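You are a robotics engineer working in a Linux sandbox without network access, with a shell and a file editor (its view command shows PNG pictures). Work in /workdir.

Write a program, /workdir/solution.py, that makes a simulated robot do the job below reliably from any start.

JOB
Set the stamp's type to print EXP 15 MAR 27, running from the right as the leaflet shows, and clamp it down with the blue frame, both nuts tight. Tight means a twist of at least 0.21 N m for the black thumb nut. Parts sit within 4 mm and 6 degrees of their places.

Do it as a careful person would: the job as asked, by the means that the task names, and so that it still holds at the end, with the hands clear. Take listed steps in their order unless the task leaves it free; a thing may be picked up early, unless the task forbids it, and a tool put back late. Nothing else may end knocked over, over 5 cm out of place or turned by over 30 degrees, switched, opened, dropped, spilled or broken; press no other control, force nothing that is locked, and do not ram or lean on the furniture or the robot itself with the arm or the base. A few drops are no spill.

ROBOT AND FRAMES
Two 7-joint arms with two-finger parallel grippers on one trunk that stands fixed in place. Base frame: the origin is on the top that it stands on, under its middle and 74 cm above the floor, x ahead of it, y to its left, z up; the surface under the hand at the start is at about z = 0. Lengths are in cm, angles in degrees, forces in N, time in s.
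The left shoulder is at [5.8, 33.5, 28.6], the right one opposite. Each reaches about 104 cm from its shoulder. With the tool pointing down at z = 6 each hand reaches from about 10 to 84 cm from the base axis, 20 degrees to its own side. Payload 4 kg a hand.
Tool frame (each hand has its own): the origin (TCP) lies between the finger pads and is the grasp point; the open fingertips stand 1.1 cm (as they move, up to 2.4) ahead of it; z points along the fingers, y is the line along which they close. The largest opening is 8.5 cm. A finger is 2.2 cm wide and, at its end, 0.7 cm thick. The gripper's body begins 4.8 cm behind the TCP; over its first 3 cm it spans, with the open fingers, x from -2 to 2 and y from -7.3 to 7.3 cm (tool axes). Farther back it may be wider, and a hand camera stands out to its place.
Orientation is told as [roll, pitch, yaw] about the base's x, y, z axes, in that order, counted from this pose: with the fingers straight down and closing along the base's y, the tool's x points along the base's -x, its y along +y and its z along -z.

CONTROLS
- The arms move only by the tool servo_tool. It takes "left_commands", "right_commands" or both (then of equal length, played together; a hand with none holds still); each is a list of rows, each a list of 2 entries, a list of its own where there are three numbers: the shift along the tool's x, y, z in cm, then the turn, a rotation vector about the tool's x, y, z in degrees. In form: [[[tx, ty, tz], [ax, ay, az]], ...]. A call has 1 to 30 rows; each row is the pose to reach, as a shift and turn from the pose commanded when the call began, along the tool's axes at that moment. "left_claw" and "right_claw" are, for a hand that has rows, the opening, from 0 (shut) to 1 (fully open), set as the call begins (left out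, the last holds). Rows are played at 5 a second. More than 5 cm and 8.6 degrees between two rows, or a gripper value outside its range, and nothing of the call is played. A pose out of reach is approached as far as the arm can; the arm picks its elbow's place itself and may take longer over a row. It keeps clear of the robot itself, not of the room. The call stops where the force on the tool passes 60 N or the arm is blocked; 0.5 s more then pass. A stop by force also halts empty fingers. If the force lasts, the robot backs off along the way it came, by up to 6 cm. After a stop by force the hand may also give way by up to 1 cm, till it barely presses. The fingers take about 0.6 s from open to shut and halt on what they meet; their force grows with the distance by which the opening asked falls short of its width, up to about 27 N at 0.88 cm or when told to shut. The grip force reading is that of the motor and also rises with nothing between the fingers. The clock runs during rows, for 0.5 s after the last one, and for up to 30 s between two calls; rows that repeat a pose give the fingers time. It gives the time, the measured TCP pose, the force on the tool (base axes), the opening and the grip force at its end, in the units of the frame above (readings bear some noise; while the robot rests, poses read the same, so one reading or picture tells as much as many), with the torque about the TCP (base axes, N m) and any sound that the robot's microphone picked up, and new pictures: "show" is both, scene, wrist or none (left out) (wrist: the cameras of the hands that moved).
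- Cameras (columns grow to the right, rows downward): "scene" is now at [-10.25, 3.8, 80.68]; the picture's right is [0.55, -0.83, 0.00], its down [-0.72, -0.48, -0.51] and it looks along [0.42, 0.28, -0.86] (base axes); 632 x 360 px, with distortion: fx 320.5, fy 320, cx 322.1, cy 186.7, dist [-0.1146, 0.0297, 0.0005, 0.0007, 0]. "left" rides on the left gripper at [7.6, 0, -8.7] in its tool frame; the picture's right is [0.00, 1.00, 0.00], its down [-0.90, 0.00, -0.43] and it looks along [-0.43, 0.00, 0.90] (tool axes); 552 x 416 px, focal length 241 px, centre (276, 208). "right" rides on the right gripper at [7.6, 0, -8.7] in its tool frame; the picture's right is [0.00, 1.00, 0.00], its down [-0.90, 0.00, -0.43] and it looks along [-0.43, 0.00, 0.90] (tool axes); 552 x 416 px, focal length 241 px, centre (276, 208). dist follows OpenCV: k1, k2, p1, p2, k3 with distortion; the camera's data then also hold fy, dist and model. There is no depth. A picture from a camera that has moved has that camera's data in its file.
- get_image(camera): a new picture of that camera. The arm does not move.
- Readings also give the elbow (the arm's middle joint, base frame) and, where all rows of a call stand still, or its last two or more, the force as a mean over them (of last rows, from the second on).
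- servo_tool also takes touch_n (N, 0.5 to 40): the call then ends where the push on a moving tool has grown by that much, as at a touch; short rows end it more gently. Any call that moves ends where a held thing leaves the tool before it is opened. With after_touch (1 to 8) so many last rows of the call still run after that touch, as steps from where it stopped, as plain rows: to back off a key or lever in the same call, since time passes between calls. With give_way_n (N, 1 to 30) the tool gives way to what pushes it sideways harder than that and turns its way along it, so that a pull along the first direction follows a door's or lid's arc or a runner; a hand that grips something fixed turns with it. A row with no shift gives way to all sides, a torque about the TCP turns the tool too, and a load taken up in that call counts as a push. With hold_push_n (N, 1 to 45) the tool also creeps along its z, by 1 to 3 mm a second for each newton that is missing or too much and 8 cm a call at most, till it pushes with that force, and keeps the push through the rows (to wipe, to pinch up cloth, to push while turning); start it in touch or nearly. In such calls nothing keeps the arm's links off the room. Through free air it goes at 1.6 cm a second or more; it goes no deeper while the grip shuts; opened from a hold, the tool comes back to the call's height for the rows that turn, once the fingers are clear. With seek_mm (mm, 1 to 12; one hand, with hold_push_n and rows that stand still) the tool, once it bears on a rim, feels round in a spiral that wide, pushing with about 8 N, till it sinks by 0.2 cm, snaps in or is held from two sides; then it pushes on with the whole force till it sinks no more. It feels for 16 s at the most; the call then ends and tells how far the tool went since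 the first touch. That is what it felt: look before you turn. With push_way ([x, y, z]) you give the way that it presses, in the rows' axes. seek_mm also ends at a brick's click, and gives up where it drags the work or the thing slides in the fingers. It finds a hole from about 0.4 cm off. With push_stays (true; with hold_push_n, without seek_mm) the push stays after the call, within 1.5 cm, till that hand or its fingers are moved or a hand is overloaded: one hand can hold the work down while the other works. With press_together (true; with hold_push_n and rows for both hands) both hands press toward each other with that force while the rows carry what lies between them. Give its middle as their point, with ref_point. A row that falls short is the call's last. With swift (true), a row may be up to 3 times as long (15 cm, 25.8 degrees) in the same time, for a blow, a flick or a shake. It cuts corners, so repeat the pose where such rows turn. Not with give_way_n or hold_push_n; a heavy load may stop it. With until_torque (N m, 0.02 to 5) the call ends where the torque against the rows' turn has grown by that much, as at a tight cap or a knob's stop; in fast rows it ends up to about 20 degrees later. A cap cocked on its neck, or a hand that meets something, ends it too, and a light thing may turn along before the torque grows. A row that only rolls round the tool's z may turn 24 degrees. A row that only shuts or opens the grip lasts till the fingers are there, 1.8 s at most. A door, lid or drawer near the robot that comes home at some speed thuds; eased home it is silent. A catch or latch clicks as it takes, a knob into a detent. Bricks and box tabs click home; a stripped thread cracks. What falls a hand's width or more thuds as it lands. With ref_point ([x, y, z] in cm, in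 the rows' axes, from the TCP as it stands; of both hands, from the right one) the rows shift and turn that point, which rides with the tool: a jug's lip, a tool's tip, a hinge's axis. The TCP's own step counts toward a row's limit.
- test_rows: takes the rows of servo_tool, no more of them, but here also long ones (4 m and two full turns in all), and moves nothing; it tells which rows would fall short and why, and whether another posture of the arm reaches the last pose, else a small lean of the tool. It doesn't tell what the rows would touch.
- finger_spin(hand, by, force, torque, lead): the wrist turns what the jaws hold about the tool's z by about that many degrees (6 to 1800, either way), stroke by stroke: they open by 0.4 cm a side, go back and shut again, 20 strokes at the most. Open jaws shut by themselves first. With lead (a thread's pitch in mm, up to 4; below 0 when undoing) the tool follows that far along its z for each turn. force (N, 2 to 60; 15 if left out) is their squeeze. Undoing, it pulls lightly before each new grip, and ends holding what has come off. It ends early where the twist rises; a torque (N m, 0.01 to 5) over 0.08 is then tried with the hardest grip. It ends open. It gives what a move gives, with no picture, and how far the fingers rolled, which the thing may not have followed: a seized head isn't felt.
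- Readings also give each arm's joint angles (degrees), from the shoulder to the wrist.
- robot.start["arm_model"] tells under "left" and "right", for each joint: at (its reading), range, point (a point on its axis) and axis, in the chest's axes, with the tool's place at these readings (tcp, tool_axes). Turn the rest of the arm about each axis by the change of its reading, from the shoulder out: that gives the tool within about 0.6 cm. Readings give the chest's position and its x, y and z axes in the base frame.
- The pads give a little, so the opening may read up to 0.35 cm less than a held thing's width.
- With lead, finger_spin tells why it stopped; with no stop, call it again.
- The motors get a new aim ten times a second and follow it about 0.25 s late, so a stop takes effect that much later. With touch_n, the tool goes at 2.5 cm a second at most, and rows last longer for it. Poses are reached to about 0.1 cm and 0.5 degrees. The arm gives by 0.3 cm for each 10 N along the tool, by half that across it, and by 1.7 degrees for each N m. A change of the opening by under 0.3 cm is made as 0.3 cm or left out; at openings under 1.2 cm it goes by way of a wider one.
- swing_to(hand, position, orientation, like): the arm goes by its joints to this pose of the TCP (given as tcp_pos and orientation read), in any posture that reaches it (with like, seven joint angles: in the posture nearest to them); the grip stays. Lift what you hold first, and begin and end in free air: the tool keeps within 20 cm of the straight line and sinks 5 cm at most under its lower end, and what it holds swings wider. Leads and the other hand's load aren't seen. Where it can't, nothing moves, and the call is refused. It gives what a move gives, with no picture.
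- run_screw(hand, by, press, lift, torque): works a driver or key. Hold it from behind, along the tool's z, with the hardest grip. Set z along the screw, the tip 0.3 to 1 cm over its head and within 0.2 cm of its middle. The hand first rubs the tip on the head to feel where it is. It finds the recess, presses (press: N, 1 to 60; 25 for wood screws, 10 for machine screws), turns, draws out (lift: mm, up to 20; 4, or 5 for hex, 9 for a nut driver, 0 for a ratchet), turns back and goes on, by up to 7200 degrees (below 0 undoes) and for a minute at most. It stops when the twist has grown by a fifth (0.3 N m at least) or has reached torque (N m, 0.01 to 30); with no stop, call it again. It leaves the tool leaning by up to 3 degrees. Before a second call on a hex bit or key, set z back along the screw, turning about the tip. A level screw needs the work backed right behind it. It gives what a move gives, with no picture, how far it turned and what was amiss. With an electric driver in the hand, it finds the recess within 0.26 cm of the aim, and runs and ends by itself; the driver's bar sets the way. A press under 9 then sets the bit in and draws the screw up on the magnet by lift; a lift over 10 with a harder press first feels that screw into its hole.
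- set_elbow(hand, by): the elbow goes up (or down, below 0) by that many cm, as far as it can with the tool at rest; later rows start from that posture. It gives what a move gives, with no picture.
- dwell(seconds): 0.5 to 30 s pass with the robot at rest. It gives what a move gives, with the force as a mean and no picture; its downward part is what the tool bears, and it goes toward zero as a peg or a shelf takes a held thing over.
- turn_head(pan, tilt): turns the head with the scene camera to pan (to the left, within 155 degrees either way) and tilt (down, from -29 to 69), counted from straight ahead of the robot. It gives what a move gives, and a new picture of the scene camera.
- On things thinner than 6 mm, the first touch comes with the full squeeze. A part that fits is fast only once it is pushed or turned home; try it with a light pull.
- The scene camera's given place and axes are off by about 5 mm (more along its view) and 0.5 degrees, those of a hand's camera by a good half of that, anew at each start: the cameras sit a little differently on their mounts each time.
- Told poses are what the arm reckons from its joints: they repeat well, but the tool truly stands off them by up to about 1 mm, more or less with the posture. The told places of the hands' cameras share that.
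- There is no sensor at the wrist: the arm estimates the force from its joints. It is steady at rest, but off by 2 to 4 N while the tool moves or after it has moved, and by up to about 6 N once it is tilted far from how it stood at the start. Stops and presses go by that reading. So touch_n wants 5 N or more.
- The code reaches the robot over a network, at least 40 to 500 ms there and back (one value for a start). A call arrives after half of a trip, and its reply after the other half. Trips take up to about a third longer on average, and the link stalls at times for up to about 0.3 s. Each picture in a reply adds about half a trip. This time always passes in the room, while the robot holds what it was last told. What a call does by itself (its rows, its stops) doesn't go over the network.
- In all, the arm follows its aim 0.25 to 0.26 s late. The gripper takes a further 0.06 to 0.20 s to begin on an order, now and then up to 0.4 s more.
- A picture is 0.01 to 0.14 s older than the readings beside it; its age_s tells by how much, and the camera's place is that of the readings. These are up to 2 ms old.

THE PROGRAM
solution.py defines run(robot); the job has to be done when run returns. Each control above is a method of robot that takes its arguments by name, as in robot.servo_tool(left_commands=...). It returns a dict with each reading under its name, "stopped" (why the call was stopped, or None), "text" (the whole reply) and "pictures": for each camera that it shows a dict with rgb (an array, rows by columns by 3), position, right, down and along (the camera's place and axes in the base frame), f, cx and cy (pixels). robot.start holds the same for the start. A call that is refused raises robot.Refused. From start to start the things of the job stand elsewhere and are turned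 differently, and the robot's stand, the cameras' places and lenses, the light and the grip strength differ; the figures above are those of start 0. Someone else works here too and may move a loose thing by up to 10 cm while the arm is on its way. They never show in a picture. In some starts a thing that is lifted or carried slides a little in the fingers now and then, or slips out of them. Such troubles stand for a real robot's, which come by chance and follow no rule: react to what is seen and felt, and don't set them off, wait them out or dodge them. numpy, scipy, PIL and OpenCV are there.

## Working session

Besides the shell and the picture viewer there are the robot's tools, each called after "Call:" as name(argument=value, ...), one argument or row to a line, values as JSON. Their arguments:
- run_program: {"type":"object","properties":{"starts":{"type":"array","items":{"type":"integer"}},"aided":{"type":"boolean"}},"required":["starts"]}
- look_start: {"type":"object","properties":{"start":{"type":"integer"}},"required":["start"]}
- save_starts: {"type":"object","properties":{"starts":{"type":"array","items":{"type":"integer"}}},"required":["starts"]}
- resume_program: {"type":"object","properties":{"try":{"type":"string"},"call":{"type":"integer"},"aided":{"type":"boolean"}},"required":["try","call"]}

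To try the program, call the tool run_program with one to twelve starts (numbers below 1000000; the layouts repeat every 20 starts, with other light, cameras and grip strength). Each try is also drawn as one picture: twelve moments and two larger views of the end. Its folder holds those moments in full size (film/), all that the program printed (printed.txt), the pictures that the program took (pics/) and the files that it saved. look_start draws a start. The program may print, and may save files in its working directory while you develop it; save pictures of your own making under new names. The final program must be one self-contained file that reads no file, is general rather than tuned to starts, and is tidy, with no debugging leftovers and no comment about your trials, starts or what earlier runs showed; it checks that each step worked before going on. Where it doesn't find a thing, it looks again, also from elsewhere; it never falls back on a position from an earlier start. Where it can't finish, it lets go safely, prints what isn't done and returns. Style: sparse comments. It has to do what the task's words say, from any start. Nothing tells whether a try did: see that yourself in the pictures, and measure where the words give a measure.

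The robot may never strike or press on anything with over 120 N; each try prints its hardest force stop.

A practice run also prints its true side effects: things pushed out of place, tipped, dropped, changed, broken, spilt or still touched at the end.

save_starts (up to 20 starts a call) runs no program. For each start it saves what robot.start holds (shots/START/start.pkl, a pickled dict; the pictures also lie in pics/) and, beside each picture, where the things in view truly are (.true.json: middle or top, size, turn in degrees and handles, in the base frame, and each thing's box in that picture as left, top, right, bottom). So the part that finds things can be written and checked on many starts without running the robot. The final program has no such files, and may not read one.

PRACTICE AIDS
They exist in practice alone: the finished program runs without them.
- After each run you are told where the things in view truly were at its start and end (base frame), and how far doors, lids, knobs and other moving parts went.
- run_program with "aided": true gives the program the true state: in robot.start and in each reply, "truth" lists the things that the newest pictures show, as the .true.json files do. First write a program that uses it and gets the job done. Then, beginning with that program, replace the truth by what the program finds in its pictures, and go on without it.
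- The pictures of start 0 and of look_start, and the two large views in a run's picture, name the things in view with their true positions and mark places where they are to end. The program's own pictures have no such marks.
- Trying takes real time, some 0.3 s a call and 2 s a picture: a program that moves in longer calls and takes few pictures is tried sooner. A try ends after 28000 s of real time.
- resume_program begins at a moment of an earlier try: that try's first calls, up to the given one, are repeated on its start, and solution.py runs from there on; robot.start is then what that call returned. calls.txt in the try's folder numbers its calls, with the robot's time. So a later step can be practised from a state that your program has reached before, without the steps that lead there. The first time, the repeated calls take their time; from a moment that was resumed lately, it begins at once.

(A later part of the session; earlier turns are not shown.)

```bash
cd /workdir/runs; grep -E "\* (plan|inspect|snatch|drag|gripped|SLIP|lowered)" 032_start453/log.txt | cut -c1-80 | sed 's/  */ /g'| tr '\n' '|'; echo; grep -B7 -A4 -E "60 N|passed|overload" 032_start453/log.txt | sed -E 's/J\[.*E\[[^]]*\]//' | cut -c1-260
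```

```text
 * inspect 3 (None [24.98 20.81 2.05] -92.06 90.00) 1.07| * plan None left lean 7.50 7.50 width 2.30 5.10 cost 11.64| * gripped 0.00 2.30 0.04 -0.10| * inspect 3 (None [25.06 21.21 2.20] 115.06 95.88) 1.04| * plan None left lean 6.39 0.00 width 2.30 5.10 cost 10.05| * gripped 0.00 2.30 -0.05 -0.14| * inspect 3 (blank [25.04 21.34 2.55] 172.00 0.00) 1.00| * snatch [25.04 21.34 2.60]| * inspect 3 (blank [25.26 21.41 2.05] 10.17 90.00) 1.03| * drag [25.26 21.41 5.09] ()| * inspect 3 (blank [25.27 21.40 2.05] 9.45 90.00) 1.03| * snatch [25.27 21.40 2.60]| * inspect 3 (blank [25.14 21.28 2.05] -1.93 90.00) 1.04| * drag [25.14 21.28 5.09] [-0.01 -3.00 0.00]| * inspect 3 (None [25.06 18.45 2.05] -88.78 90.00) 1.07| * plan None right lean 22.50 22.50 width 2.30 5.10 cost 12.77| * gripped 2.31 2.30 -0.01 0.06| * lowered None [-0.18 -0.11 0.02] [0.60 1.70 -0.40]| * inspect 3 (None [13.89 5.92 0.65] -59.72 90.00) 1.08| * plan None right lean 30.00 60.00 width 1.60 4.40 cost 17.12| * plan blank right lean 30.00 60.00 width 1.60 4.40 cost 17.12| * gripped 1.63 1.60 0.03 0.06| * lowered blank [-0.03 -0.10 0.34] [1.30 -0.10 5.70]| * plan blank right lean 0.00 0.00 width 1.60 4.40 cost 0| * gripped 1.60 1.60 -0.02 -0.04| * lowered blank [-0.06 0.03 0.11] [-0.60 2.20 3.40]|
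  * confirm None None [25.04 21.32 2.20] [-0.02 0.11 0.00] 1.04 1.16
#56 178s servo l [25.17, 20.88, 7.41] [-5.9, -2.5, -179.1] F[0.2, 2.0, -1.4] o5.13     
#57 179s servo l [25.19, 20.77, 7.41] [-5.9, -2.5, -179.1] F[0.7, 1.3, -1.1] o5.13     
#58 180s servo l [25.18, 20.92, 5.3] [-5.9, -2.5, -179.0] F[-1.6, 1.4, -2.3] o5.13  uch_n=8   
#59 181s servo l [25.16, 21.04, 5.28] [-5.9, -2.5, -179.1] F[0.1, 0.9, -1.5] o5.13     
#60 182s servo l [25.11, 21.04, 4.92] [-5.7, -2.5, -179.1] F[-0.3, -0.7, 2.3] o5.17  uch_n=8   
  T blank type [25.0, 21.3, 2.1] -102.0 90
#61 184s servo l [25.22, 20.72, 5.13] [-5.6, -2.3, -179.2] F[0.1, 0.0, -1.8] o0.00  _claw=0.0  stopped in row 2 (left hand): the force on the tool passed its limit at 60 N (the readings ['stops so far: 1, the hardest at 60 N']
  T type holder [25.1, 16.0, 2.4] -90.0 0
  T expiry type [25.1, 11.0, 2.8] -90.0 0
  T blank type [25.1, 21.5, 2.0] 15.0 90
  * gripped 0.00 2.30 -0.05 -0.14
#62 185s servo l [25.23, 20.74, 5.11] [-5.6, -2.3, -179.1] F[-0.4, -0.7, -0.4] o5.13  _claw=0.6   ['stops so far: 1, the hardest at 60 N']
  T blank type [25.1, 21.4, 2.1] -87.0 90
  * mishap
#63 186s servo l [25.25, 20.39, 9.18] [-5.6, -2.2, -179.1] F[-0.9, -1.0, -1.5] o5.13     ['stops so far: 1, the hardest at 60 N']
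#65 189s servo l [24.01, 16.47, 15.15] [-0.1, -9.9, 150.1] F[1.7, -0.2, -0.8] o8.53  _claw=1.0   ['stops so far: 1, the hardest at 60 N']
#66 190s servo l [24.0, 16.49, 15.13] [-0.1, -9.9, 150.2] F[1.8, -0.2, -1.0] o8.53   LOOK15  ['stops so far: 1, the hardest at 60 N']
  * holder [25.10 15.78 0.04] -90.12 0.65
  * line (0.00)
#68 192s servo l [24.32, 21.63, 15.67] [0.0, -9.9, 150.2] F[-0.6, 0.4, -1.3] o8.53  _claw=1.0   ['stops so far: 1, the hardest at 60 N']
#69 192s servo l [24.33, 21.64, 15.67] [-0.1, -9.9, 150.2] F[-0.6, 0.3, -1.3] o8.53   LOOK16  ['stops so far: 1, the hardest at 60 N']
  * blob [24.81 21.41 1.80] 5.60 (None [25.53 21.29 2.57] 6.93 90.00) 1.02
#71 194s servo l [22.85, 22.61, 11.7] [-0.1, -9.9, 150.2] F[-0.3, -0.8, -1.9] o8.53  _claw=1.0   ['stops so far: 1, the hardest at 60 N']
#72 195s servo l [22.85, 22.6, 11.71] [-0.1, -9.9, 150.2] F[-0.4, -0.7, -2.0] o8.53   LOOK17  ['stops so far: 1, the hardest at 60 N']
#74 196s servo l [23.25, 15.4, 10.99] [-0.1, -9.9, 150.2] F[0.3, 1.7, -2.1] o8.53     ['stops so far: 1, the hardest at 60 N']
#75 197s servo l [23.24, 15.43, 11.01] [-0.1, -9.9, 150.2] F[0.1, 1.7, -2.1] o8.53   LOOK18  ['stops so far: 1, the hardest at 60 N']
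#77 199s servo l [29.2, 25.86, 10.97] [0.0, -9.9, 150.1] F[-0.3, 0.7, -0.9] o8.53     ['stops so far: 1, the hardest at 60 N']
#78 200s servo l [29.19, 25.83, 10.97] [-0.1, -9.9, 150.2] F[-0.3, 0.8, -1.0] o8.53   LOOK19  ['stops so far: 1, the hardest at 60 N']
  * inspect 3 (blank [25.04 21.34 2.55] 172.00 0.00) 1.00
  * snatch [25.04 21.34 2.60]
#80 203s servo l [24.26, 21.81, 15.64] [-0.1, -9.8, 150.2] F[2.4, -0.6, -1.3] o8.53  _claw=1.0   ['stops so far: 1, the hardest at 60 N']
#81 204s servo l [24.28, 21.82, 15.63] [-0.1, -9.9, 150.2] F[2.5, -0.4, -1.3] o8.53   LOOK20  ['stops so far: 1, the hardest at 60 N']
  * blob [24.89 21.37 1.80] 5.68 (None [25.48 21.35 2.57] 10.98 90.00) 1.03
#83 206s servo l [22.89, 22.56, 11.71] [-0.1, -9.9, 150.2] F[-1.3, 1.1, -1.3] o8.53  _claw=1.0   ['stops so far: 1, the hardest at 60 N']
#84 206s servo l [22.9, 22.56, 11.73] [-0.1, -9.9, 150.2] F[-1.4, 0.8, -1.3] o8.53   LOOK21  ['stops so far: 1, the hardest at 60 N']
#86 208s servo l [23.3, 15.42, 10.94] [-0.1, -9.9, 150.2] F[-0.3, 2.2, -1.3] o8.53     ['stops so far: 1, the hardest at 60 N']
#87 209s servo l [23.3, 15.38, 11.05] [-0.1, -9.9, 150.2] F[0.5, 1.3, -2.3] o8.53   LOOK22  ['stops so far: 1, the hardest at 60 N']
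#89 210s servo l [29.27, 25.83, 10.96] [0.0, -9.9, 150.2] F[-0.1, -0.7, -2.7] o8.53     ['stops so far: 1, the hardest at 60 N']
#90 211s servo l [29.26, 25.81, 10.96] [-0.1, -9.9, 150.2] F[-0.3, -0.8, -2.7] o8.53   LOOK23  ['stops so far: 1, the hardest at 60 N']
  * inspect 3 (blank [25.26 21.41 2.05] 10.17 90.00) 1.03
  * drag [25.26 21.41 5.09] ()
#92 218s servo l [24.55, 21.84, 15.66] [-0.1, -9.8, 150.1] F[0.9, 0.2, -0.3] o8.53  _claw=1.0   ['stops so far: 1, the hardest at 60 N']
#93 218s servo l [24.56, 21.86, 15.65] [-0.1, -9.9, 150.2] F[1.0, 0.2, -0.3] o8.53   LOOK24  ['stops so far: 1, the hardest at 60 N']
  * blob [24.82 21.30 1.80] 5.67 (None [25.14 21.39 2.31] -88.71 90.00) 1.09
  * blob [29.47 36.45 1.80] 8.39 (2 [29.50 36.19 1.90] -84.61 0.00) 1.08
#95 221s servo l [22.85, 22.54, 11.72] [-0.1, -9.9, 150.2] F[1.9, 2.1, -1.5] o8.53  _claw=1.0   ['stops so far: 1, the hardest at 60 N']
#96 221s servo l [22.86, 22.53, 11.74] [-0.1, -9.9, 150.2] F[1.8, 2.1, -1.5] o8.53   LOOK25  ['stops so far: 1, the hardest at 60 N']
#98 223s servo l [23.21, 15.29, 10.98] [-0.1, -9.9, 150.2] F[0.9, 0.2, -1.1] o8.53     ['stops so far: 1, the hardest at 60 N']
#99 224s servo l [23.21, 15.31, 11.0] [-0.1, -9.9, 150.2] F[0.4, 0.8, -0.9] o8.53   LOOK26  ['stops so far: 1, the hardest at 60 N']
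#101 226s servo l [29.18, 25.75, 10.96] [0.0, -9.9, 150.2] F[1.8, 0.6, -2.2] o8.53     ['stops so far: 1, the hardest at 60 N']
#102 226s servo l [29.17, 25.73, 10.96] [-0.1, -9.9, 150.2] F[1.8, 0.6, -2.2] o8.53   LOOK27  ['stops so far: 1, the hardest at 60 N']
  * inspect 3 (blank [25.27 21.40 2.05] 9.45 90.00) 1.03
  * snatch [25.27 21.40 2.60]
#104 233s servo l [24.51, 21.85, 15.72] [-0.1, -9.8, 150.1] F[-0.4, 0.1, -1.4] o8.53  _claw=1.0   ['stops so far: 1, the hardest at 60 N']
#105 233s servo l [24.53, 21.87, 15.7] [-0.1, -9.9, 150.2] F[-0.1, -0.1, -1.4] o8.53   LOOK28  ['stops so far: 1, the hardest at 60 N']
  * confirm 2 2 [29.48 36.21 1.90] [-0.02 0.02 0.00] 0.42 1.10
  * blob [24.78 21.45 1.80] 5.67 (None [25.13 21.40 2.31] -87.97 90.00) 1.08
#107 235s servo l [22.72, 22.63, 11.7] [-0.1, -9.9, 150.1] F[0.0, -1.3, -0.4] o8.53  _claw=1.0   ['stops so far: 1, the hardest at 60 N']
#108 236s servo l [22.77, 22.62, 11.7] [-0.1, -9.9, 150.2] F[-0.7, -1.3, -0.4] o8.53   LOOK29  ['stops so far: 1, the hardest at 60 N']
#110 238s servo l [23.19, 15.42, 10.98] [-0.1, -9.9, 150.1] F[-1.2, 0.3, -2.6] o8.53     ['stops so far: 1, the hardest at 60 N']
#111 238s servo l [23.19, 15.45, 10.99] [-0.1, -9.9, 150.2] F[-1.2, 0.4, -2.6] o8.53   LOOK30  ['stops so far: 1, the hardest at 60 N']
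#113 240s servo l [29.17, 25.86, 10.96] [0.0, -9.9, 150.2] F[-1.5, 0.3, -2.9] o8.53     ['stops so far: 1, the hardest at 60 N']
#114 241s servo l [29.16, 25.87, 10.96] [-0.1, -9.9, 150.2] F[-1.5, 0.5, -3.0] o8.53   LOOK31  ['stops so far: 1, the hardest at 60 N']
  * inspect 3 (blank [25.14 21.28 2.05] -1.93 90.00) 1.04
  * drag [25.14 21.28 5.09] [-0.01 -3.00 0.00]
#115 244s servo l [29.15, 25.87, 20.05] [-0.1, -9.8, 150.2] F[1.0, -0.6, -2.3] o8.53     ['stops so far: 1, the hardest at 60 N']
#116 247s swing l [37.49, 27.47, 61.52] [-0.1, 29.8, 169.9] F[1.5, 0.9, -1.8] o8.53     ['stops so far: 1, the hardest at 60 N']
#117 251s swing r [25.08, 21.3, 19.94] [0.2, 0.2, -90.0] F[1.5, 1.1, -0.2] o8.53     ['stops so far: 1, the hardest at 60 N']
#119 253s servo r [25.17, 21.17, 9.22] [-0.2, -0.3, -90.0] F[-0.4, 1.1, 1.5] o0.00  _claw=0.0   ['stops so far: 1, the hardest at 60 N']
#120 254s servo r [25.19, 21.2, 7.15] [-0.2, -0.3, -90.0] F[-0.6, 1.4, -0.5] o0.00     ['stops so far: 1, the hardest at 60 N']
#121 257s servo r [25.09, 21.15, 5.08] [-0.2, -0.3, -90.0] F[0.0, 0.9, 0.2] o0.00  uch_n=6  stopped in row 10 (right hand): the force on the tool changed by as much as was asked; the ['stops so far: 1, the hardest at 60 N']
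  T blank type [25.1, 21.4, 2.0] -89.0 90
#122 260s servo r [25.15, 18.71, 5.06] [-0.1, 0.4, -89.9] F[0.8, 4.3, 6.8] o0.00     ['stops so far: 1, the hardest at 60 N']
  T blank type [25.1, 18.9, 2.0] 91.0 90
#123 261s servo r [25.17, 18.24, 8.67] [-0.2, -0.3, -90.0] F[1.6, 0.5, -2.1] o0.00     ['stops so far: 1, the hardest at 60 N']
  T blank type [25.1, 18.4, 2.1] -87.0 90
#124 262s servo r [25.15, 18.7, 9.16] [-0.2, -0.3, -90.0] F[1.4, 1.0, -1.2] o0.00     ['stops so far: 1, the hardest at 60 N']
#126 265s servo r [24.69, 20.62, 15.61] [0.3, -10.7, -119.8] F[-0.4, -0.7, 1.6] o8.47  _claw=1.0   ['stops so far: 1, the hardest at 60 N']
#127 266s servo r [24.7, 20.63, 15.6] [0.3, -10.7, -120.3] F[0.5, -0.2, 1.4] o8.47   LOOK32  ['stops so far: 1, the hardest at 60 N']
  * blob [24.90 18.30 1.80] 5.36 (None [25.09 18.46 2.05] -88.41 90.00) 1.02
#129 268s servo r [23.75, 16.28, 11.61] [0.2, -10.7, -120.3] F[-0.5, 0.1, 0.4] o8.47  _claw=1.0   ['stops so far: 1, the hardest at 60 N']
#130 269s servo r [23.75, 16.3, 11.61] [0.3, -10.7, -120.3] F[-0.5, 0.2, 0.5] o8.47   LOOK33  ['stops so far: 1, the hardest at 60 N']
#132 270s servo r [30.89, 16.72, 10.94] [0.2, -10.7, -120.3] F[2.5, 0.3, 2.8] o8.47     ['stops so far: 1, the hardest at 60 N']
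#133 271s servo r [30.89, 16.72, 10.94] [0.2, -10.7, -120.3] F[2.6, 0.4, 2.8] o8.47   LOOK34  ['stops so far: 1, the hardest at 60 N']
#135 273s servo r [20.46, 22.75, 10.87] [0.3, -10.7, -120.3] F[1.4, 0.1, 0.3] o8.47     ['stops so far: 1, the hardest at 60 N']
#136 273s servo r [20.49, 22.75, 10.91] [0.2, -10.7, -120.3] F[1.3, 0.2, 0.4] o8.47   LOOK35  ['stops so far: 1, the hardest at 60 N']
  * inspect 3 (None [25.06 18.45 2.05] -88.78 90.00) 1.07
  * plan None right lean 22.50 22.50 width 2.30 5.10 cost 12.77
#138 280s servo r [25.6, 18.45, 8.61] [0.6, -22.7, -179.1] F[2.3, 1.2, 1.4] o5.07  _claw=0.6   ['stops so far: 1, the hardest at 60 N']
#140 281s servo r [25.58, 18.47, 8.65] [0.6, -22.6, -179.0] F[2.2, 1.1, 1.4] o5.07   LOOK36  ['stops so far: 1, the hardest at 60 N']
  * confirm None None [25.12 18.39 2.05] [0.06 -0.07 0.00] 0.11 1.13
#141 282s servo r [25.66, 18.41, 7.2] [0.6, -22.7, -179.0] F[0.3, 0.8, 2.4] o5.07     ['stops so far: 1, the hardest at 60 N']
#142 284s servo r [25.61, 18.34, 5.07] [0.6, -22.7, -179.0] F[1.8, 2.8, 1.0] o5.07  uch_n=8   ['stops so far: 1, the hardest at 60 N']
#143 284s servo r [25.62, 18.31, 4.58] [0.7, -22.7, -179.0] F[2.0, 3.0, 1.2] o5.07  uch_n=8   ['stops so far: 1, the hardest at 60 N']
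#144 286s servo r [25.63, 18.32, 4.61] [0.6, -22.7, -179.0] F[2.0, 2.9, 0.8] o2.31  _claw=0.0   ['stops so far: 1, the hardest at 60 N']
  T blank type [25.1, 18.3, 2.1] -90.0 90
  * gripped 2.31 2.30 -0.01 0.06
#145 287s servo r [25.6, 18.35, 9.14] [0.6, -22.7, -179.0] F[-0.2, -0.5, -1.3] o2.31     ['stops so far: 1, the hardest at 60 N']
  T blank type [25.0, 18.4, 6.6] -85.0 90
#146 290s servo r [14.33, 6.26, 9.29] [0.3, -22.9, -150.2] F[0.3, 1.0, 0.9] o2.31     ['stops so far: 1, the hardest at 60 N']
  T blank type [13.9, 6.0, 6.7] -173.0 90
#147 291s servo r [14.38, 6.21, 5.79] [0.4, -22.9, -150.3] F[0.8, 2.3, 0.1] o2.31     ['stops so far: 1, the hardest at 60 N']
  T blank type [13.9, 5.9, 3.2] -170.0 90
#148 292s servo r [14.36, 6.19, 4.92] [0.4, -23.0, -150.3] F[2.3, 1.9, 0.3] o2.31  uch_n=8   ['stops so far: 1, the hardest at 60 N']
  T blank type [13.9, 5.9, 2.4] -164.0 90
#149 295s servo r [14.36, 6.17, 3.36] [0.4, -23.0, -150.3] F[0.6, 1.7, -0.4] o2.31  uch_n=7   ['stops so far: 1, the hardest at 60 N']
  T blank type [13.9, 5.9, 0.8] -164.0 90
  * lowered None [-0.18 -0.11 0.02] [0.60 1.70 -0.40]
#150 296s servo r [14.36, 6.17, 3.35] [0.4, -23.0, -150.3] F[0.6, 1.8, 0.1] o3.88  _claw=0.46   ['stops so far: 1, the hardest at 60 N']
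  T blank type [13.9, 5.9, 0.7] -60.0 90
#151 298s servo r [14.4, 6.19, 9.35] [0.4, -22.9, -150.3] F[0.9, 0.0, -0.4] o3.88     ['stops so far: 1, the hardest at 60 N']
#152 298s servo r [14.39, 6.18, 9.32] [0.4, -23.0, -150.3] F[1.0, 0.1, -0.4] o3.88   LOOK37  ['stops so far: 1, the hardest at 60 N']
  * confirm None None [13.93 5.89 0.65] [-0.07 -0.08 0.00] 1.19 1.10
#154 301s servo r [13.42, 5.25, 15.79] [0.4, -10.6, -120.1] F[0.4, 1.9, -0.1] o8.53  _claw=1.0   ['stops so far: 1, the hardest at 60 N']
#155 302s servo r [13.44, 5.25, 15.75] [0.4, -10.7, -120.1] F[0.5, 1.8, -0.1] o8.53   LOOK38  ['stops so far: 1, the hardest at 60 N']
  * blob [14.08 6.20 1.80] 4.64 (None [13.87 5.92 0.65] -60.01 90.00) 1.02
#157 304s servo r [12.83, 4.16, 11.8] [0.5, -10.7, -120.1] F[0.1, 2.9, 0.0] o8.53  _claw=1.0   ['stops so far: 1, the hardest at 60 N']
#158 305s servo r [12.84, 4.19, 11.83] [0.4, -10.6, -120.1] F[0.1, 2.9, 0.1] o8.53   LOOK39  ['stops so far: 1, the hardest at 60 N']
#160 306s servo r [20.05, 4.63, 11.05] [0.4, -10.7, -120.2] F[0.2, 2.1, 0.1] o8.53     ['stops so far: 1, the hardest at 60 N']
#161 307s servo r [20.02, 4.64, 11.09] [0.4, -10.6, -120.1] F[0.2, 1.8, 0.0] o8.53   LOOK40  ['stops so far: 1, the hardest at 60 N']
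#163 309s servo r [9.64, 10.64, 11.06] [0.5, -10.6, -120.1] F[0.4, 0.6, -0.1] o8.53     ['stops so far: 1, the hardest at 60 N']
#164 310s servo r [9.63, 10.64, 11.05] [0.4, -10.6, -120.1] F[0.2, 0.5, -0.1] o8.53   LOOK41  ['stops so far: 1, the hardest at 60 N']
  * inspect 3 (None [13.89 5.92 0.65] -59.72 90.00) 1.08
  * plan None right lean 30.00 60.00 width 1.60 4.40 cost 17.12
#166 317s servo r [14.41, 4.87, 8.93] [-1.3, -28.4, 124.4] F[-1.6, 0.9, -0.8] o4.39  _claw=0.52   ['stops so far: 1, the hardest at 60 N']
#167 318s servo r [14.55, 4.66, 8.86] [0.4, -29.3, 119.8] F[-0.9, 1.7, -1.8] o4.39  _claw=0.52   ['stops so far: 1, the hardest at 60 N']
#169 319s servo r [14.55, 4.67, 8.87] [0.3, -29.3, 119.9] F[-0.9, 1.8, -1.9] o4.39   LOOK42  ['stops so far: 1, the hardest at 60 N']
  * confirm None blank [13.87 5.80 0.65] [-0.02 -0.12 0.00] 0.00 1.10
  * mishap
  * plan blank right lean 30.00 60.00 width 1.60 4.40 cost 17.12
#171 320s servo r [14.56, 4.52, 8.82] [0.3, -29.3, 119.9] F[-0.7, 1.7, -1.9] o4.39  _claw=0.52   ['stops so far: 1, the hardest at 60 N']
#173 321s servo r [14.56, 4.54, 8.82] [0.3, -29.3, 119.9] F[-0.7, 1.7, -1.9] o4.39   LOOK43  ['stops so far: 1, the hardest at 60 N']
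  * confirm blank blank [13.92 5.78 0.65] [0.05 -0.02 0.00] 0.91 1.10
#174 323s servo r [14.59, 4.42, 5.87] [0.3, -29.5, 119.1] F[-1.3, 1.5, -1.3] o4.39     ['stops so far: 1, the hardest at 60 N']
#175 324s servo r [14.56, 4.45, 3.85] [0.3, -29.5, 119.2] F[-0.3, 2.2, -0.8] o4.39  uch_n=8   ['stops so far: 1, the hardest at 60 N']
#176 325s servo r [14.69, 4.43, 3.63] [0.3, -29.5, 119.1] F[-1.1, 1.2, -1.0] o4.39     ['stops so far: 1, the hardest at 60 N']
#177 326s servo r [14.63, 4.49, 3.1] [0.3, -29.5, 119.1] F[-1.8, 2.4, -0.1] o4.39  uch_n=8   ['stops so far: 1, the hardest at 60 N']
#178 328s servo r [14.64, 4.49, 3.12] [0.3, -29.6, 119.1] F[-1.3, 2.4, 1.0] o1.63  _claw=0.0   ['stops so far: 1, the hardest at 60 N']
  T blank type [13.7, 6.0, 0.7] -128.0 90
  * gripped 1.63 1.60 0.03 0.06
#179 329s servo r [14.66, 4.53, 9.02] [0.3, -29.5, 119.2] F[-0.4, 1.5, -0.5] o1.63     ['stops so far: 1, the hardest at 60 N']
  T blank type [13.8, 6.1, 6.6] -126.0 90
#180 338s servo r [11.86, 13.21, 8.53] [0.9, 60.1, 150.5] F[3.7, 3.3, -0.1] o1.60     ['stops so far: 1, the hardest at 60 N']
  T blank type [14.0, 11.9, 6.7] -31.0 3
#181 339s servo r [11.92, 13.21, 4.93] [0.9, 60.1, 150.8] F[3.3, 2.4, -0.1] o1.60     ['stops so far: 1, the hardest at 60 N']
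  T blank type [14.0, 11.9, 3.1] -30.0 3
#182 340s servo r [11.83, 13.16, 5.13] [0.9, 60.1, 150.8] F[3.6, 2.4, -0.2] o1.60     ['stops so far: 1, the hardest at 60 N']
  T blank type [13.9, 11.9, 3.3] -30.0 3
#183 341s servo r [11.84, 13.17, 4.26] [0.9, 60.1, 150.9] F[3.6, 2.4, 1.9] o1.60  uch_n=8   ['stops so far: 1, the hardest at 60 N']
  T blank type [13.9, 11.9, 2.4] -30.0 3
#184 343s servo r [11.79, 13.15, 2.94] [0.7, 60.4, 150.6] F[1.3, -0.1, 5.7] o1.60  uch_n=7   ['stops so far: 1, the hardest at 60 N']
  T blank type [13.9, 11.9, 1.2] -30.0 2
  * lowered blank [-0.03 -0.10 0.34] [1.30 -0.10 5.70]
#185 345s servo r [11.78, 13.15, 2.93] [0.7, 60.5, 150.6] F[2.0, 1.4, -0.3] o3.20  _claw=0.38   ['stops so far: 1, the hardest at 60 N']
  T blank type [13.9, 11.9, 1.2] -31.0 0
#186 347s servo r [11.83, 13.25, 9.27] [1.2, 60.1, 151.0] F[5.4, 2.4, 0.0] o3.20     ['stops so far: 1, the hardest at 60 N']
#187 348s servo r [11.84, 13.24, 9.22] [1.2, 60.1, 151.0] F[5.2, 2.5, -0.3] o3.20   LOOK44  ['stops so far: 1, the hardest at 60 N']
  * confirm blank blank [13.97 11.84 1.15] [-0.03 -0.13 0.00] 0.94 1.10
  * plan blank right lean 0.00 0.00 width 1.60 4.40 cost 0
#189 353s servo r [12.94, 12.5, 8.94] [17.0, -10.3, -91.3] F[1.4, 0.8, 0.9] o4.39  _claw=0.52   ['stops so far: 1, the hardest at 60 N']
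#190 357s servo r [13.47, 12.19, 8.69] [-0.4, -0.1, -31.0] F[0.1, -0.1, 0.2] o4.39  _claw=0.52   ['stops so far: 1, the hardest at 60 N']
#192 358s servo r [13.49, 12.21, 8.74] [-0.4, -0.2, -31.0] F[0.1, -0.1, 0.3] o4.39   LOOK45  ['stops so far: 1, the hardest at 60 N']
  * confirm blank blank [13.88 11.90 1.15] [-0.09 0.06 0.00] 2.00 1.09
#193 359s servo r [13.35, 12.23, 6.44] [-0.5, -0.2, -33.0] F[0.9, 3.1, -0.6] o4.39     ['stops so far: 1, the hardest at 60 N']
#194 360s servo r [13.29, 12.17, 4.36] [-0.5, -0.2, -33.0] F[0.5, 1.0, 0.0] o4.39  uch_n=8   ['stops so far: 1, the hardest at 60 N']
#195 362s servo r [13.42, 12.27, 4.4] [-0.5, -0.2, -33.0] F[1.4, 0.3, 0.0] o4.39     ['stops so far: 1, the hardest at 60 N']
#196 362s servo r [13.43, 12.28, 3.9] [-0.5, -0.2, -33.0] F[1.3, 1.4, 0.7] o4.39  uch_n=8   ['stops so far: 1, the hardest at 60 N']
#197 364s servo r [13.43, 12.28, 3.9] [-0.4, -0.2, -33.0] F[1.5, 1.5, 0.8] o1.60  _claw=0.0   ['stops so far: 1, the hardest at 60 N']
  T blank type [14.0, 11.9, 1.2] -32.0 0
  * gripped 1.60 1.60 -0.02 -0.04
#198 366s servo r [13.44, 12.28, 9.96] [-0.5, -0.2, -33.0] F[-0.7, 2.0, -1.2] o1.60     ['stops so far: 1, the hardest at 60 N']
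  T blank type [14.0, 12.0, 7.2] -32.0 0
#199 368s servo r [25.22, 14.09, 9.91] [-0.2, -0.6, -90.2] F[-1.1, -1.1, -0.3] o1.60     ['stops so far: 1, the hardest at 60 N']
  T blank type [25.2, 13.4, 7.1] -89.0 0
#200 369s servo r [25.2, 14.06, 9.88] [-0.2, -0.6, -90.1] F[-1.1, -0.8, -0.5] o1.60   LOOK46  ['stops so far: 1, the hardest at 60 N']
  * holder [25.03 15.69 0.02] -90.35 0.79
#201 371s servo r [25.07, 13.93, 8.6] [-0.2, -0.6, -90.3] F[0.8, 0.0, -0.4] o1.60     ['stops so far: 1, the hardest at 60 N']
  T blank type [25.1, 13.3, 5.8] -89.0 0
#202 372s servo r [25.15, 13.98, 6.89] [-0.2, -0.6, -90.6] F[0.5, 2.4, -0.3] o1.60  uch_n=8   ['stops so far: 1, the hardest at 60 N']
  T blank type [25.1, 13.3, 4.1] -90.0 0
#203 374s servo r [25.07, 13.97, 5.42] [-0.2, -0.5, -90.6] F[-0.6, 2.2, 3.4] o1.60  uch_n=7   ['stops so far: 1, the hardest at 60 N']
  T blank type [25.1, 13.3, 2.6] -90.0 0
  * lowered blank [-0.06 0.03 0.11] [-0.60 2.20 3.40]
#204 376s servo r [25.07, 13.95, 5.42] [-0.2, -0.4, -90.5] F[0.1, 3.6, 1.5] o1.60  uch_n=6  stopped in row 4 (right hand): the force on the tool changed by as much as was asked; the  ['stops so far: 1, the hardest at 60 N']
#205 377s servo r [25.1, 13.88, 5.37] [-0.2, -0.4, -90.5] F[0.1, 1.8, 2.2] o3.20  _claw=0.38   ['stops so far: 1, the hardest at 60 N']
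#206 378s servo r [25.09, 13.9, 9.15] [-0.2, -0.4, -90.5] F[0.8, 0.1, 0.3] o3.20     ['stops so far: 1, the hardest at 60 N']
#207 379s servo r [25.08, 13.89, 9.12] [-0.2, -0.4, -90.5] F[0.7, 0.2, 0.3] o3.20   LOOK47  ['stops so far: 1, the hardest at 60 N']
  * holder [25.02 15.60 -0.01] -90.36 0.74
  * confirm blank blank [25.08 13.32 2.54] [0.07 0.47 0.00] 0.44 1.00
#208 381s servo r [25.11, 13.97, 19.96] [-0.2, -0.3, -90.5] F[0.5, 1.2, -1.4] o3.20     ['stops so far: 1, the hardest at 60 N']
#209 384s swing r [37.46, -38.59, 61.61] [0.0, 30.1, 169.9] F[1.6, 1.6, -2.2] o3.20     ['stops so far: 1, the hardest at 60 N']
cpu 34 real 333
```

```bash
cd /workdir/dev; ls; wc -l a_core.py b_see.py b2_read.py c_plan.py d_bench.py e_job.py; cat build.py; grep -n "0.35" c_plan.py d_bench.py e_job.py
```

```text
a_core.py
b2_read.py
b_see.py
base.py
build.py
c_aided.py
c_plan.py
crops.py
d_bench.py
d_collect.py
dat.py
dbg.py
e1.py
e2.py
e3.py
e4.py
e5.py
e6.py
e7.py
e_job.py
ed.py
f_faults.py
f_resume.py
faults.txt
fit0.py
fl.sh
fm.sh
g1.pkl
g1.py
g2.py
g3.py
lib.py
mg.py
mkf.py
mont.py
res.py
sm.py
sv.py
t1.py
t10.py
t11.py
t12.py
t13.py
t2.py
t3.py
t4.py
t5.py
t6.py
t7.py
t8.py
t9.py
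vis.py
w1.py
x1.py
y1.py
y2.py
y3.py
y4.out
y4.py
y5.py
y6.py
y7.py
y8.py
y9.py
z1.py
z10.py
z11.py
z12.py
z13.py
z14.py
z15.py
z16.py
z17.py
z18.py
z19.py
z2.py
z20.py
z21.py
z22.py
z23.py
z24.py
z25.py
z26.py
z27.py
z28.py
z29.py
z3.py
z4.py
z5.py
z6.py
z7.py
z8.py
z9.py
  245 a_core.py
  446 b_see.py
  215 b2_read.py
  151 c_plan.py
  305 d_bench.py
  521 e_job.py
 1883 total
import sys,re
s=''.join(open('/workdir/dev/%s.py'%f).read() for f in('a_core','b_see','b2_read','c_plan','d_bench','e_job'))
if 'final' in sys.argv:
    s=''.join(l for l in s.splitlines(True) if not re.match(r'\s*note\(',l))
else:
    s+=open('/workdir/dev/dbg.py').read()
    for f in sys.argv[1:]: s+=open('/workdir/dev/%s.py'%f).read()
open('/workdir/solution.py','w').write(s); compile(s,'solution.py','exec'); print(len(s.splitlines()),'lines')
c_plan.py:25:            grips += [grip_at(turn(z=yaw) @ shift(z=0.35 + corner) @ attitude, 2.75, abs(lean)) for yaw in (0, 45, 90, 135)]
d_bench.py:161:        if accepted := support > (0.35 if unmoved else least):
e_job.py:6:TWISTS = (0.35, 0.29, 0.25, 0.23)  # N m; from what a strong grip reaches down to just over the 0.21 that is tight
e_job.py:168:        for margin, (attitude, onward) in product((0.1, -0.15, -0.35), choices):
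e_job.py:319:        play = min(0.35, (edge - width + SLOT_END) / 2)
```

```bash
cd /workdir/dev; cat c_plan.py
```

```text
# ---------------------------------------------------------------- grips and plans

TRAVEL, CARRY = 8.7, 6.0  # heights of the empty hand's TCP and of a carried part's lowest corner
Grip = namedtuple('Grip', 'pose width cost')
Plan = namedtuple('Plan', 'hand grip goal opening')


def grip_at(tips, width, cost):
    """The grip whose shut fingertips have this pose in the part's frame."""
    return Grip(tips @ DOWN @ shift(z=-tip_length(width)), width, cost)


def top_grips(shape):
    """Grips from above that leave room to put the part into its place."""
    grips = []
    for lean, flip in product(range(-24, 25, 3), (0, 180)):
        cos, sin = np.cos(np.radians(lean)), np.sin(np.radians(lean))
        attitude, corner = turn(y=-lean) @ turn(z=flip), 1.1 * abs(sin)
        if shape is FRAME:
            grips += [grip_at(shift(x, 0, z + corner * (z > 0)) @ attitude, 4.0, abs(lean) + abs(x) + 10 * (z + 0.3))
                      for x in (0, -4, 4) for z in (-0.3, 0.12)]
        elif shape is NUT:
            grips += [grip_at(turn(z=yaw) @ shift(z=0.35 + corner) @ attitude, 2.75, abs(lean)) for yaw in (0, 45, 90, 135)]
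        else:
            # The pads must not overhang toward the piece that was set before.
            x = min(0, shape.size[0] / 2 - 0.15 - 1.1 * cos - 1.45 * max(0, -sin / cos))
            grips.append(grip_at(shift(x, 0, 1.45 + corner) @ attitude, 1.6, abs(lean)))
    return grips


def rescue_grips(frame):
    """Attitudes to set a badly lying frame down in, each with its grips: on the width, on a rail or on the faces."""
    roll = bearing(frame.pose[2, [2, 1]])
    up, roll = np.copysign(1, roll), abs(roll)

    def grips(holds, slant):
        return [grip_at(shift(x, y, z + 0.02 * abs(lean)) @ turn(x=-up * slant) @ turn(y=lean) @ turn(z=flip), width,
                        abs(x) + abs(lean) + 4 * abs(y) - 2 * up * y)
                for (x, y, z, width), lean, flip in product(holds, range(-12, 13, 4), (0, 180))]

    places = (0, -4, 4, -8, 8, -10.4, 10.4)
    if roll > 45:
        # Set down at a slant, it tips flat once the fingers open.
        yield turn(x=62 * up), grips([(x, up * y, 0.25, 0.5) for x in places for y in (0.8, 1.3)], min(90, roll + 28))
        return
    for slant in sorted({max(0, roll - 28), min(roll, 24)}):
        holds = [(x, y, 0.12 - 0.01 * slant, 1.1) for x in (0, -2.5, 2.5, -5, 5) for y in (-1.45, 1.45)]
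        yield turn(x=up * slant), grips(holds + [(x, 0, 0.12, 4.0) for x in places if slant == 0], slant)


def presses(part, across):
    """Tool poses that set the shut fingertips on top of a small part, or on the lower rail of the frame."""
    spot, headings = (*part.centre[:2], part.corners[:, 2].max()), range(0, 360, 30)
    if part.shape is FRAME:
        outward = -np.copysign(1, part.pose[2, 1]) * across
        upper, lower = sorted(apply(part.pose, [(0, -0.9, 0.5), (0, 0.9, 0.5)]), key=lambda corner: corner @ outward)
        spot, headings = (*(upper + 1.4 * outward)[:2], lower[2]), (bearing(outward), bearing(-outward))
    return [raised(shift(*spot), tip_length(0)) @ turn(z=heading) @ DOWN for heading in headings]


def faces(shape):
    """Pairs of opposite faces: their middle, with y from one to the other, and how far apart they are."""
    width, _, height = shape.size
    if shape is NUT:
        return [(shift(z=0.9) @ turn(z=yaw), 2.75) for yaw in (0, 45, 90, 135)] + [(shift(z=0.7) @ turn(x=90), 1.4)]
    return [(shift(z=0.6 + height / 2), 1.6), (shift(z=0.6), 2.2),
            (shift(z=height / 2) @ turn(z=90), width), (shift(z=height / 2) @ turn(x=90), height)]


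def workable(T):
    return T[2, 2] < -0.45 and abs(T[2, 1]) < 0.55


WRIST = Shape([box(2, 10.8, -4.6, 4.6, -13, -7.3), disc(4.6, -26, -8.6, sides=8), disc(7, -37, -26, sides=8)])


@lru_cache(maxsize=None)
def hand_points(opening):
    """Points all over the gripper, its camera and the wrist, in the tool frame."""
    solids = gripper_solids(opening) + WRIST.solids
    points = list(solids)
    for k, solid in enumerate(solids):
        pairs = {tuple(sorted(pair)) for face in ConvexHull(solid).simplices for pair in zip(face, np.roll(face, 1))}
        points.append(pieces(solid[np.array(list(pairs))], 0.9 if k < 4 else 2.5 if k < 11 else 5.0).reshape(-1, 3))
    return np.vstack(points)


def finger_room(T, width, things, margin):
    """How much wider than the part the fingers can open at this pose."""
    room, way_down = 0.0, [over(T, T[2, 3] + height) for height in ((0, 1, 2, 3) if abs(T[2, 1]) > 0.1 else (0,))]
    for slack in (0.3, 1.4, 2.8, 4.0):
        if any(clearance(apply(pose, hand_points(round(width + slack, 1))), things) < margin for pose in way_down):
            break
        room = slack
    if room and things and Part(WRIST, T).distance(np.vstack([thing.corners for thing in things])).min() < 0.3:
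        return 0.0
    return room


def turning_grips(part, attitude, things, margin):
    """Grips that suit the part both as it lies and when it is set down in that attitude."""
    shape, grips = part.shape, []
    own, set_down = [Part(shape, shift(z=50))], shape.standing(attitude, (0, 0, 0))
    holds = sorted(product((0.8, 0.5, 0.25, 0.0, -0.2), (0, -0.5, 0.5)), key=lambda hold: abs(hold[1]) / 3 - hold[0])
    for (face, width), lean, flip in product(faces(shape), np.arange(0, 360, 7.5), (0, 180)):
        centred = face @ turn(y=lean) @ turn(z=flip)
        ends = [pose @ centred @ DOWN for pose in (part.pose, set_down)]
        if not all(map(workable, ends)):
            continue
        shut = hand_points(round(width + 0.3, 1))
        for depth, side in holds:
            cost = 10 * (0.8 - depth) + 3 * abs(side) + sum(tilt(T @ DOWN) ** 2 for T in ends) / 800
            grip = grip_at(centred @ shift(side, 0, -depth), width, cost)
            if (apply(set_down @ grip.pose, shut)[:, 2].min() > 0.2 and clearance(apply(own[0].pose @ grip.pose, shut), own) > 0.08
                    and finger_room(part.pose @ grip.pose, width, things, margin) > 1):
                grips.append(grip)
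                break
    return grips


def lifted(part, grip, height=CARRY):
    """The tool pose that holds the part at carrying height over this place."""
    T = part.pose @ grip.pose
    return raised(T, max(height - part.corners[:, 2].min(), TRAVEL - T[2, 3], 1.5))


def effort(hand, T):
    return max(hand.strain(T), hand.strain(over(T, TRAVEL + 1))) if workable(T) else np.inf


def plans(hands, busy, part, grips, goals, things, margin=0.1):
    """Ways to move the part to one of the goals (pairs of a pose and a cost), the easiest first."""
    takes, widest = [], 1.4 if part.shape is FRAME else 2.8
    for grip in grips:
        T = part.pose @ grip.pose
        efforts = [(effort(hand, T) + 3 * (hand is not busy), hand) for hand in hands]
        if min(cost for cost, _ in efforts) < np.inf and (room := finger_room(T, grip.width, things, margin)) > 1:
            takes += [(cost + grip.cost + 8 / room, hand, grip, min(room, widest)) for cost, hand in efforts if cost < np.inf]
    takes.sort(key=lambda take: take[0])
    options = [(cost + extra + effort(hand, goal @ grip.pose), Plan(hand, grip, goal, grip.width + room))
               for cost, hand, grip, room in takes[:max(30, 3000 // max(1, len(goals)))] for goal, extra in goals]
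    for cost, plan in sorted(options, key=lambda option: option[0]):
        if cost == np.inf:
            return
        way = plan.hand.between(lifted(part, plan.grip), lifted(part.at(plan.goal), plan.grip), np.linspace(0, 1, 7))
        load = part.at(inv(plan.grip.pose)).outline
        if (finger_room(plan.goal @ plan.grip.pose, plan.grip.width, things, 0.1) > 1
                and all(clearance(apply(T, load), things) > 0.3 for T in way)):
            yield plan
```

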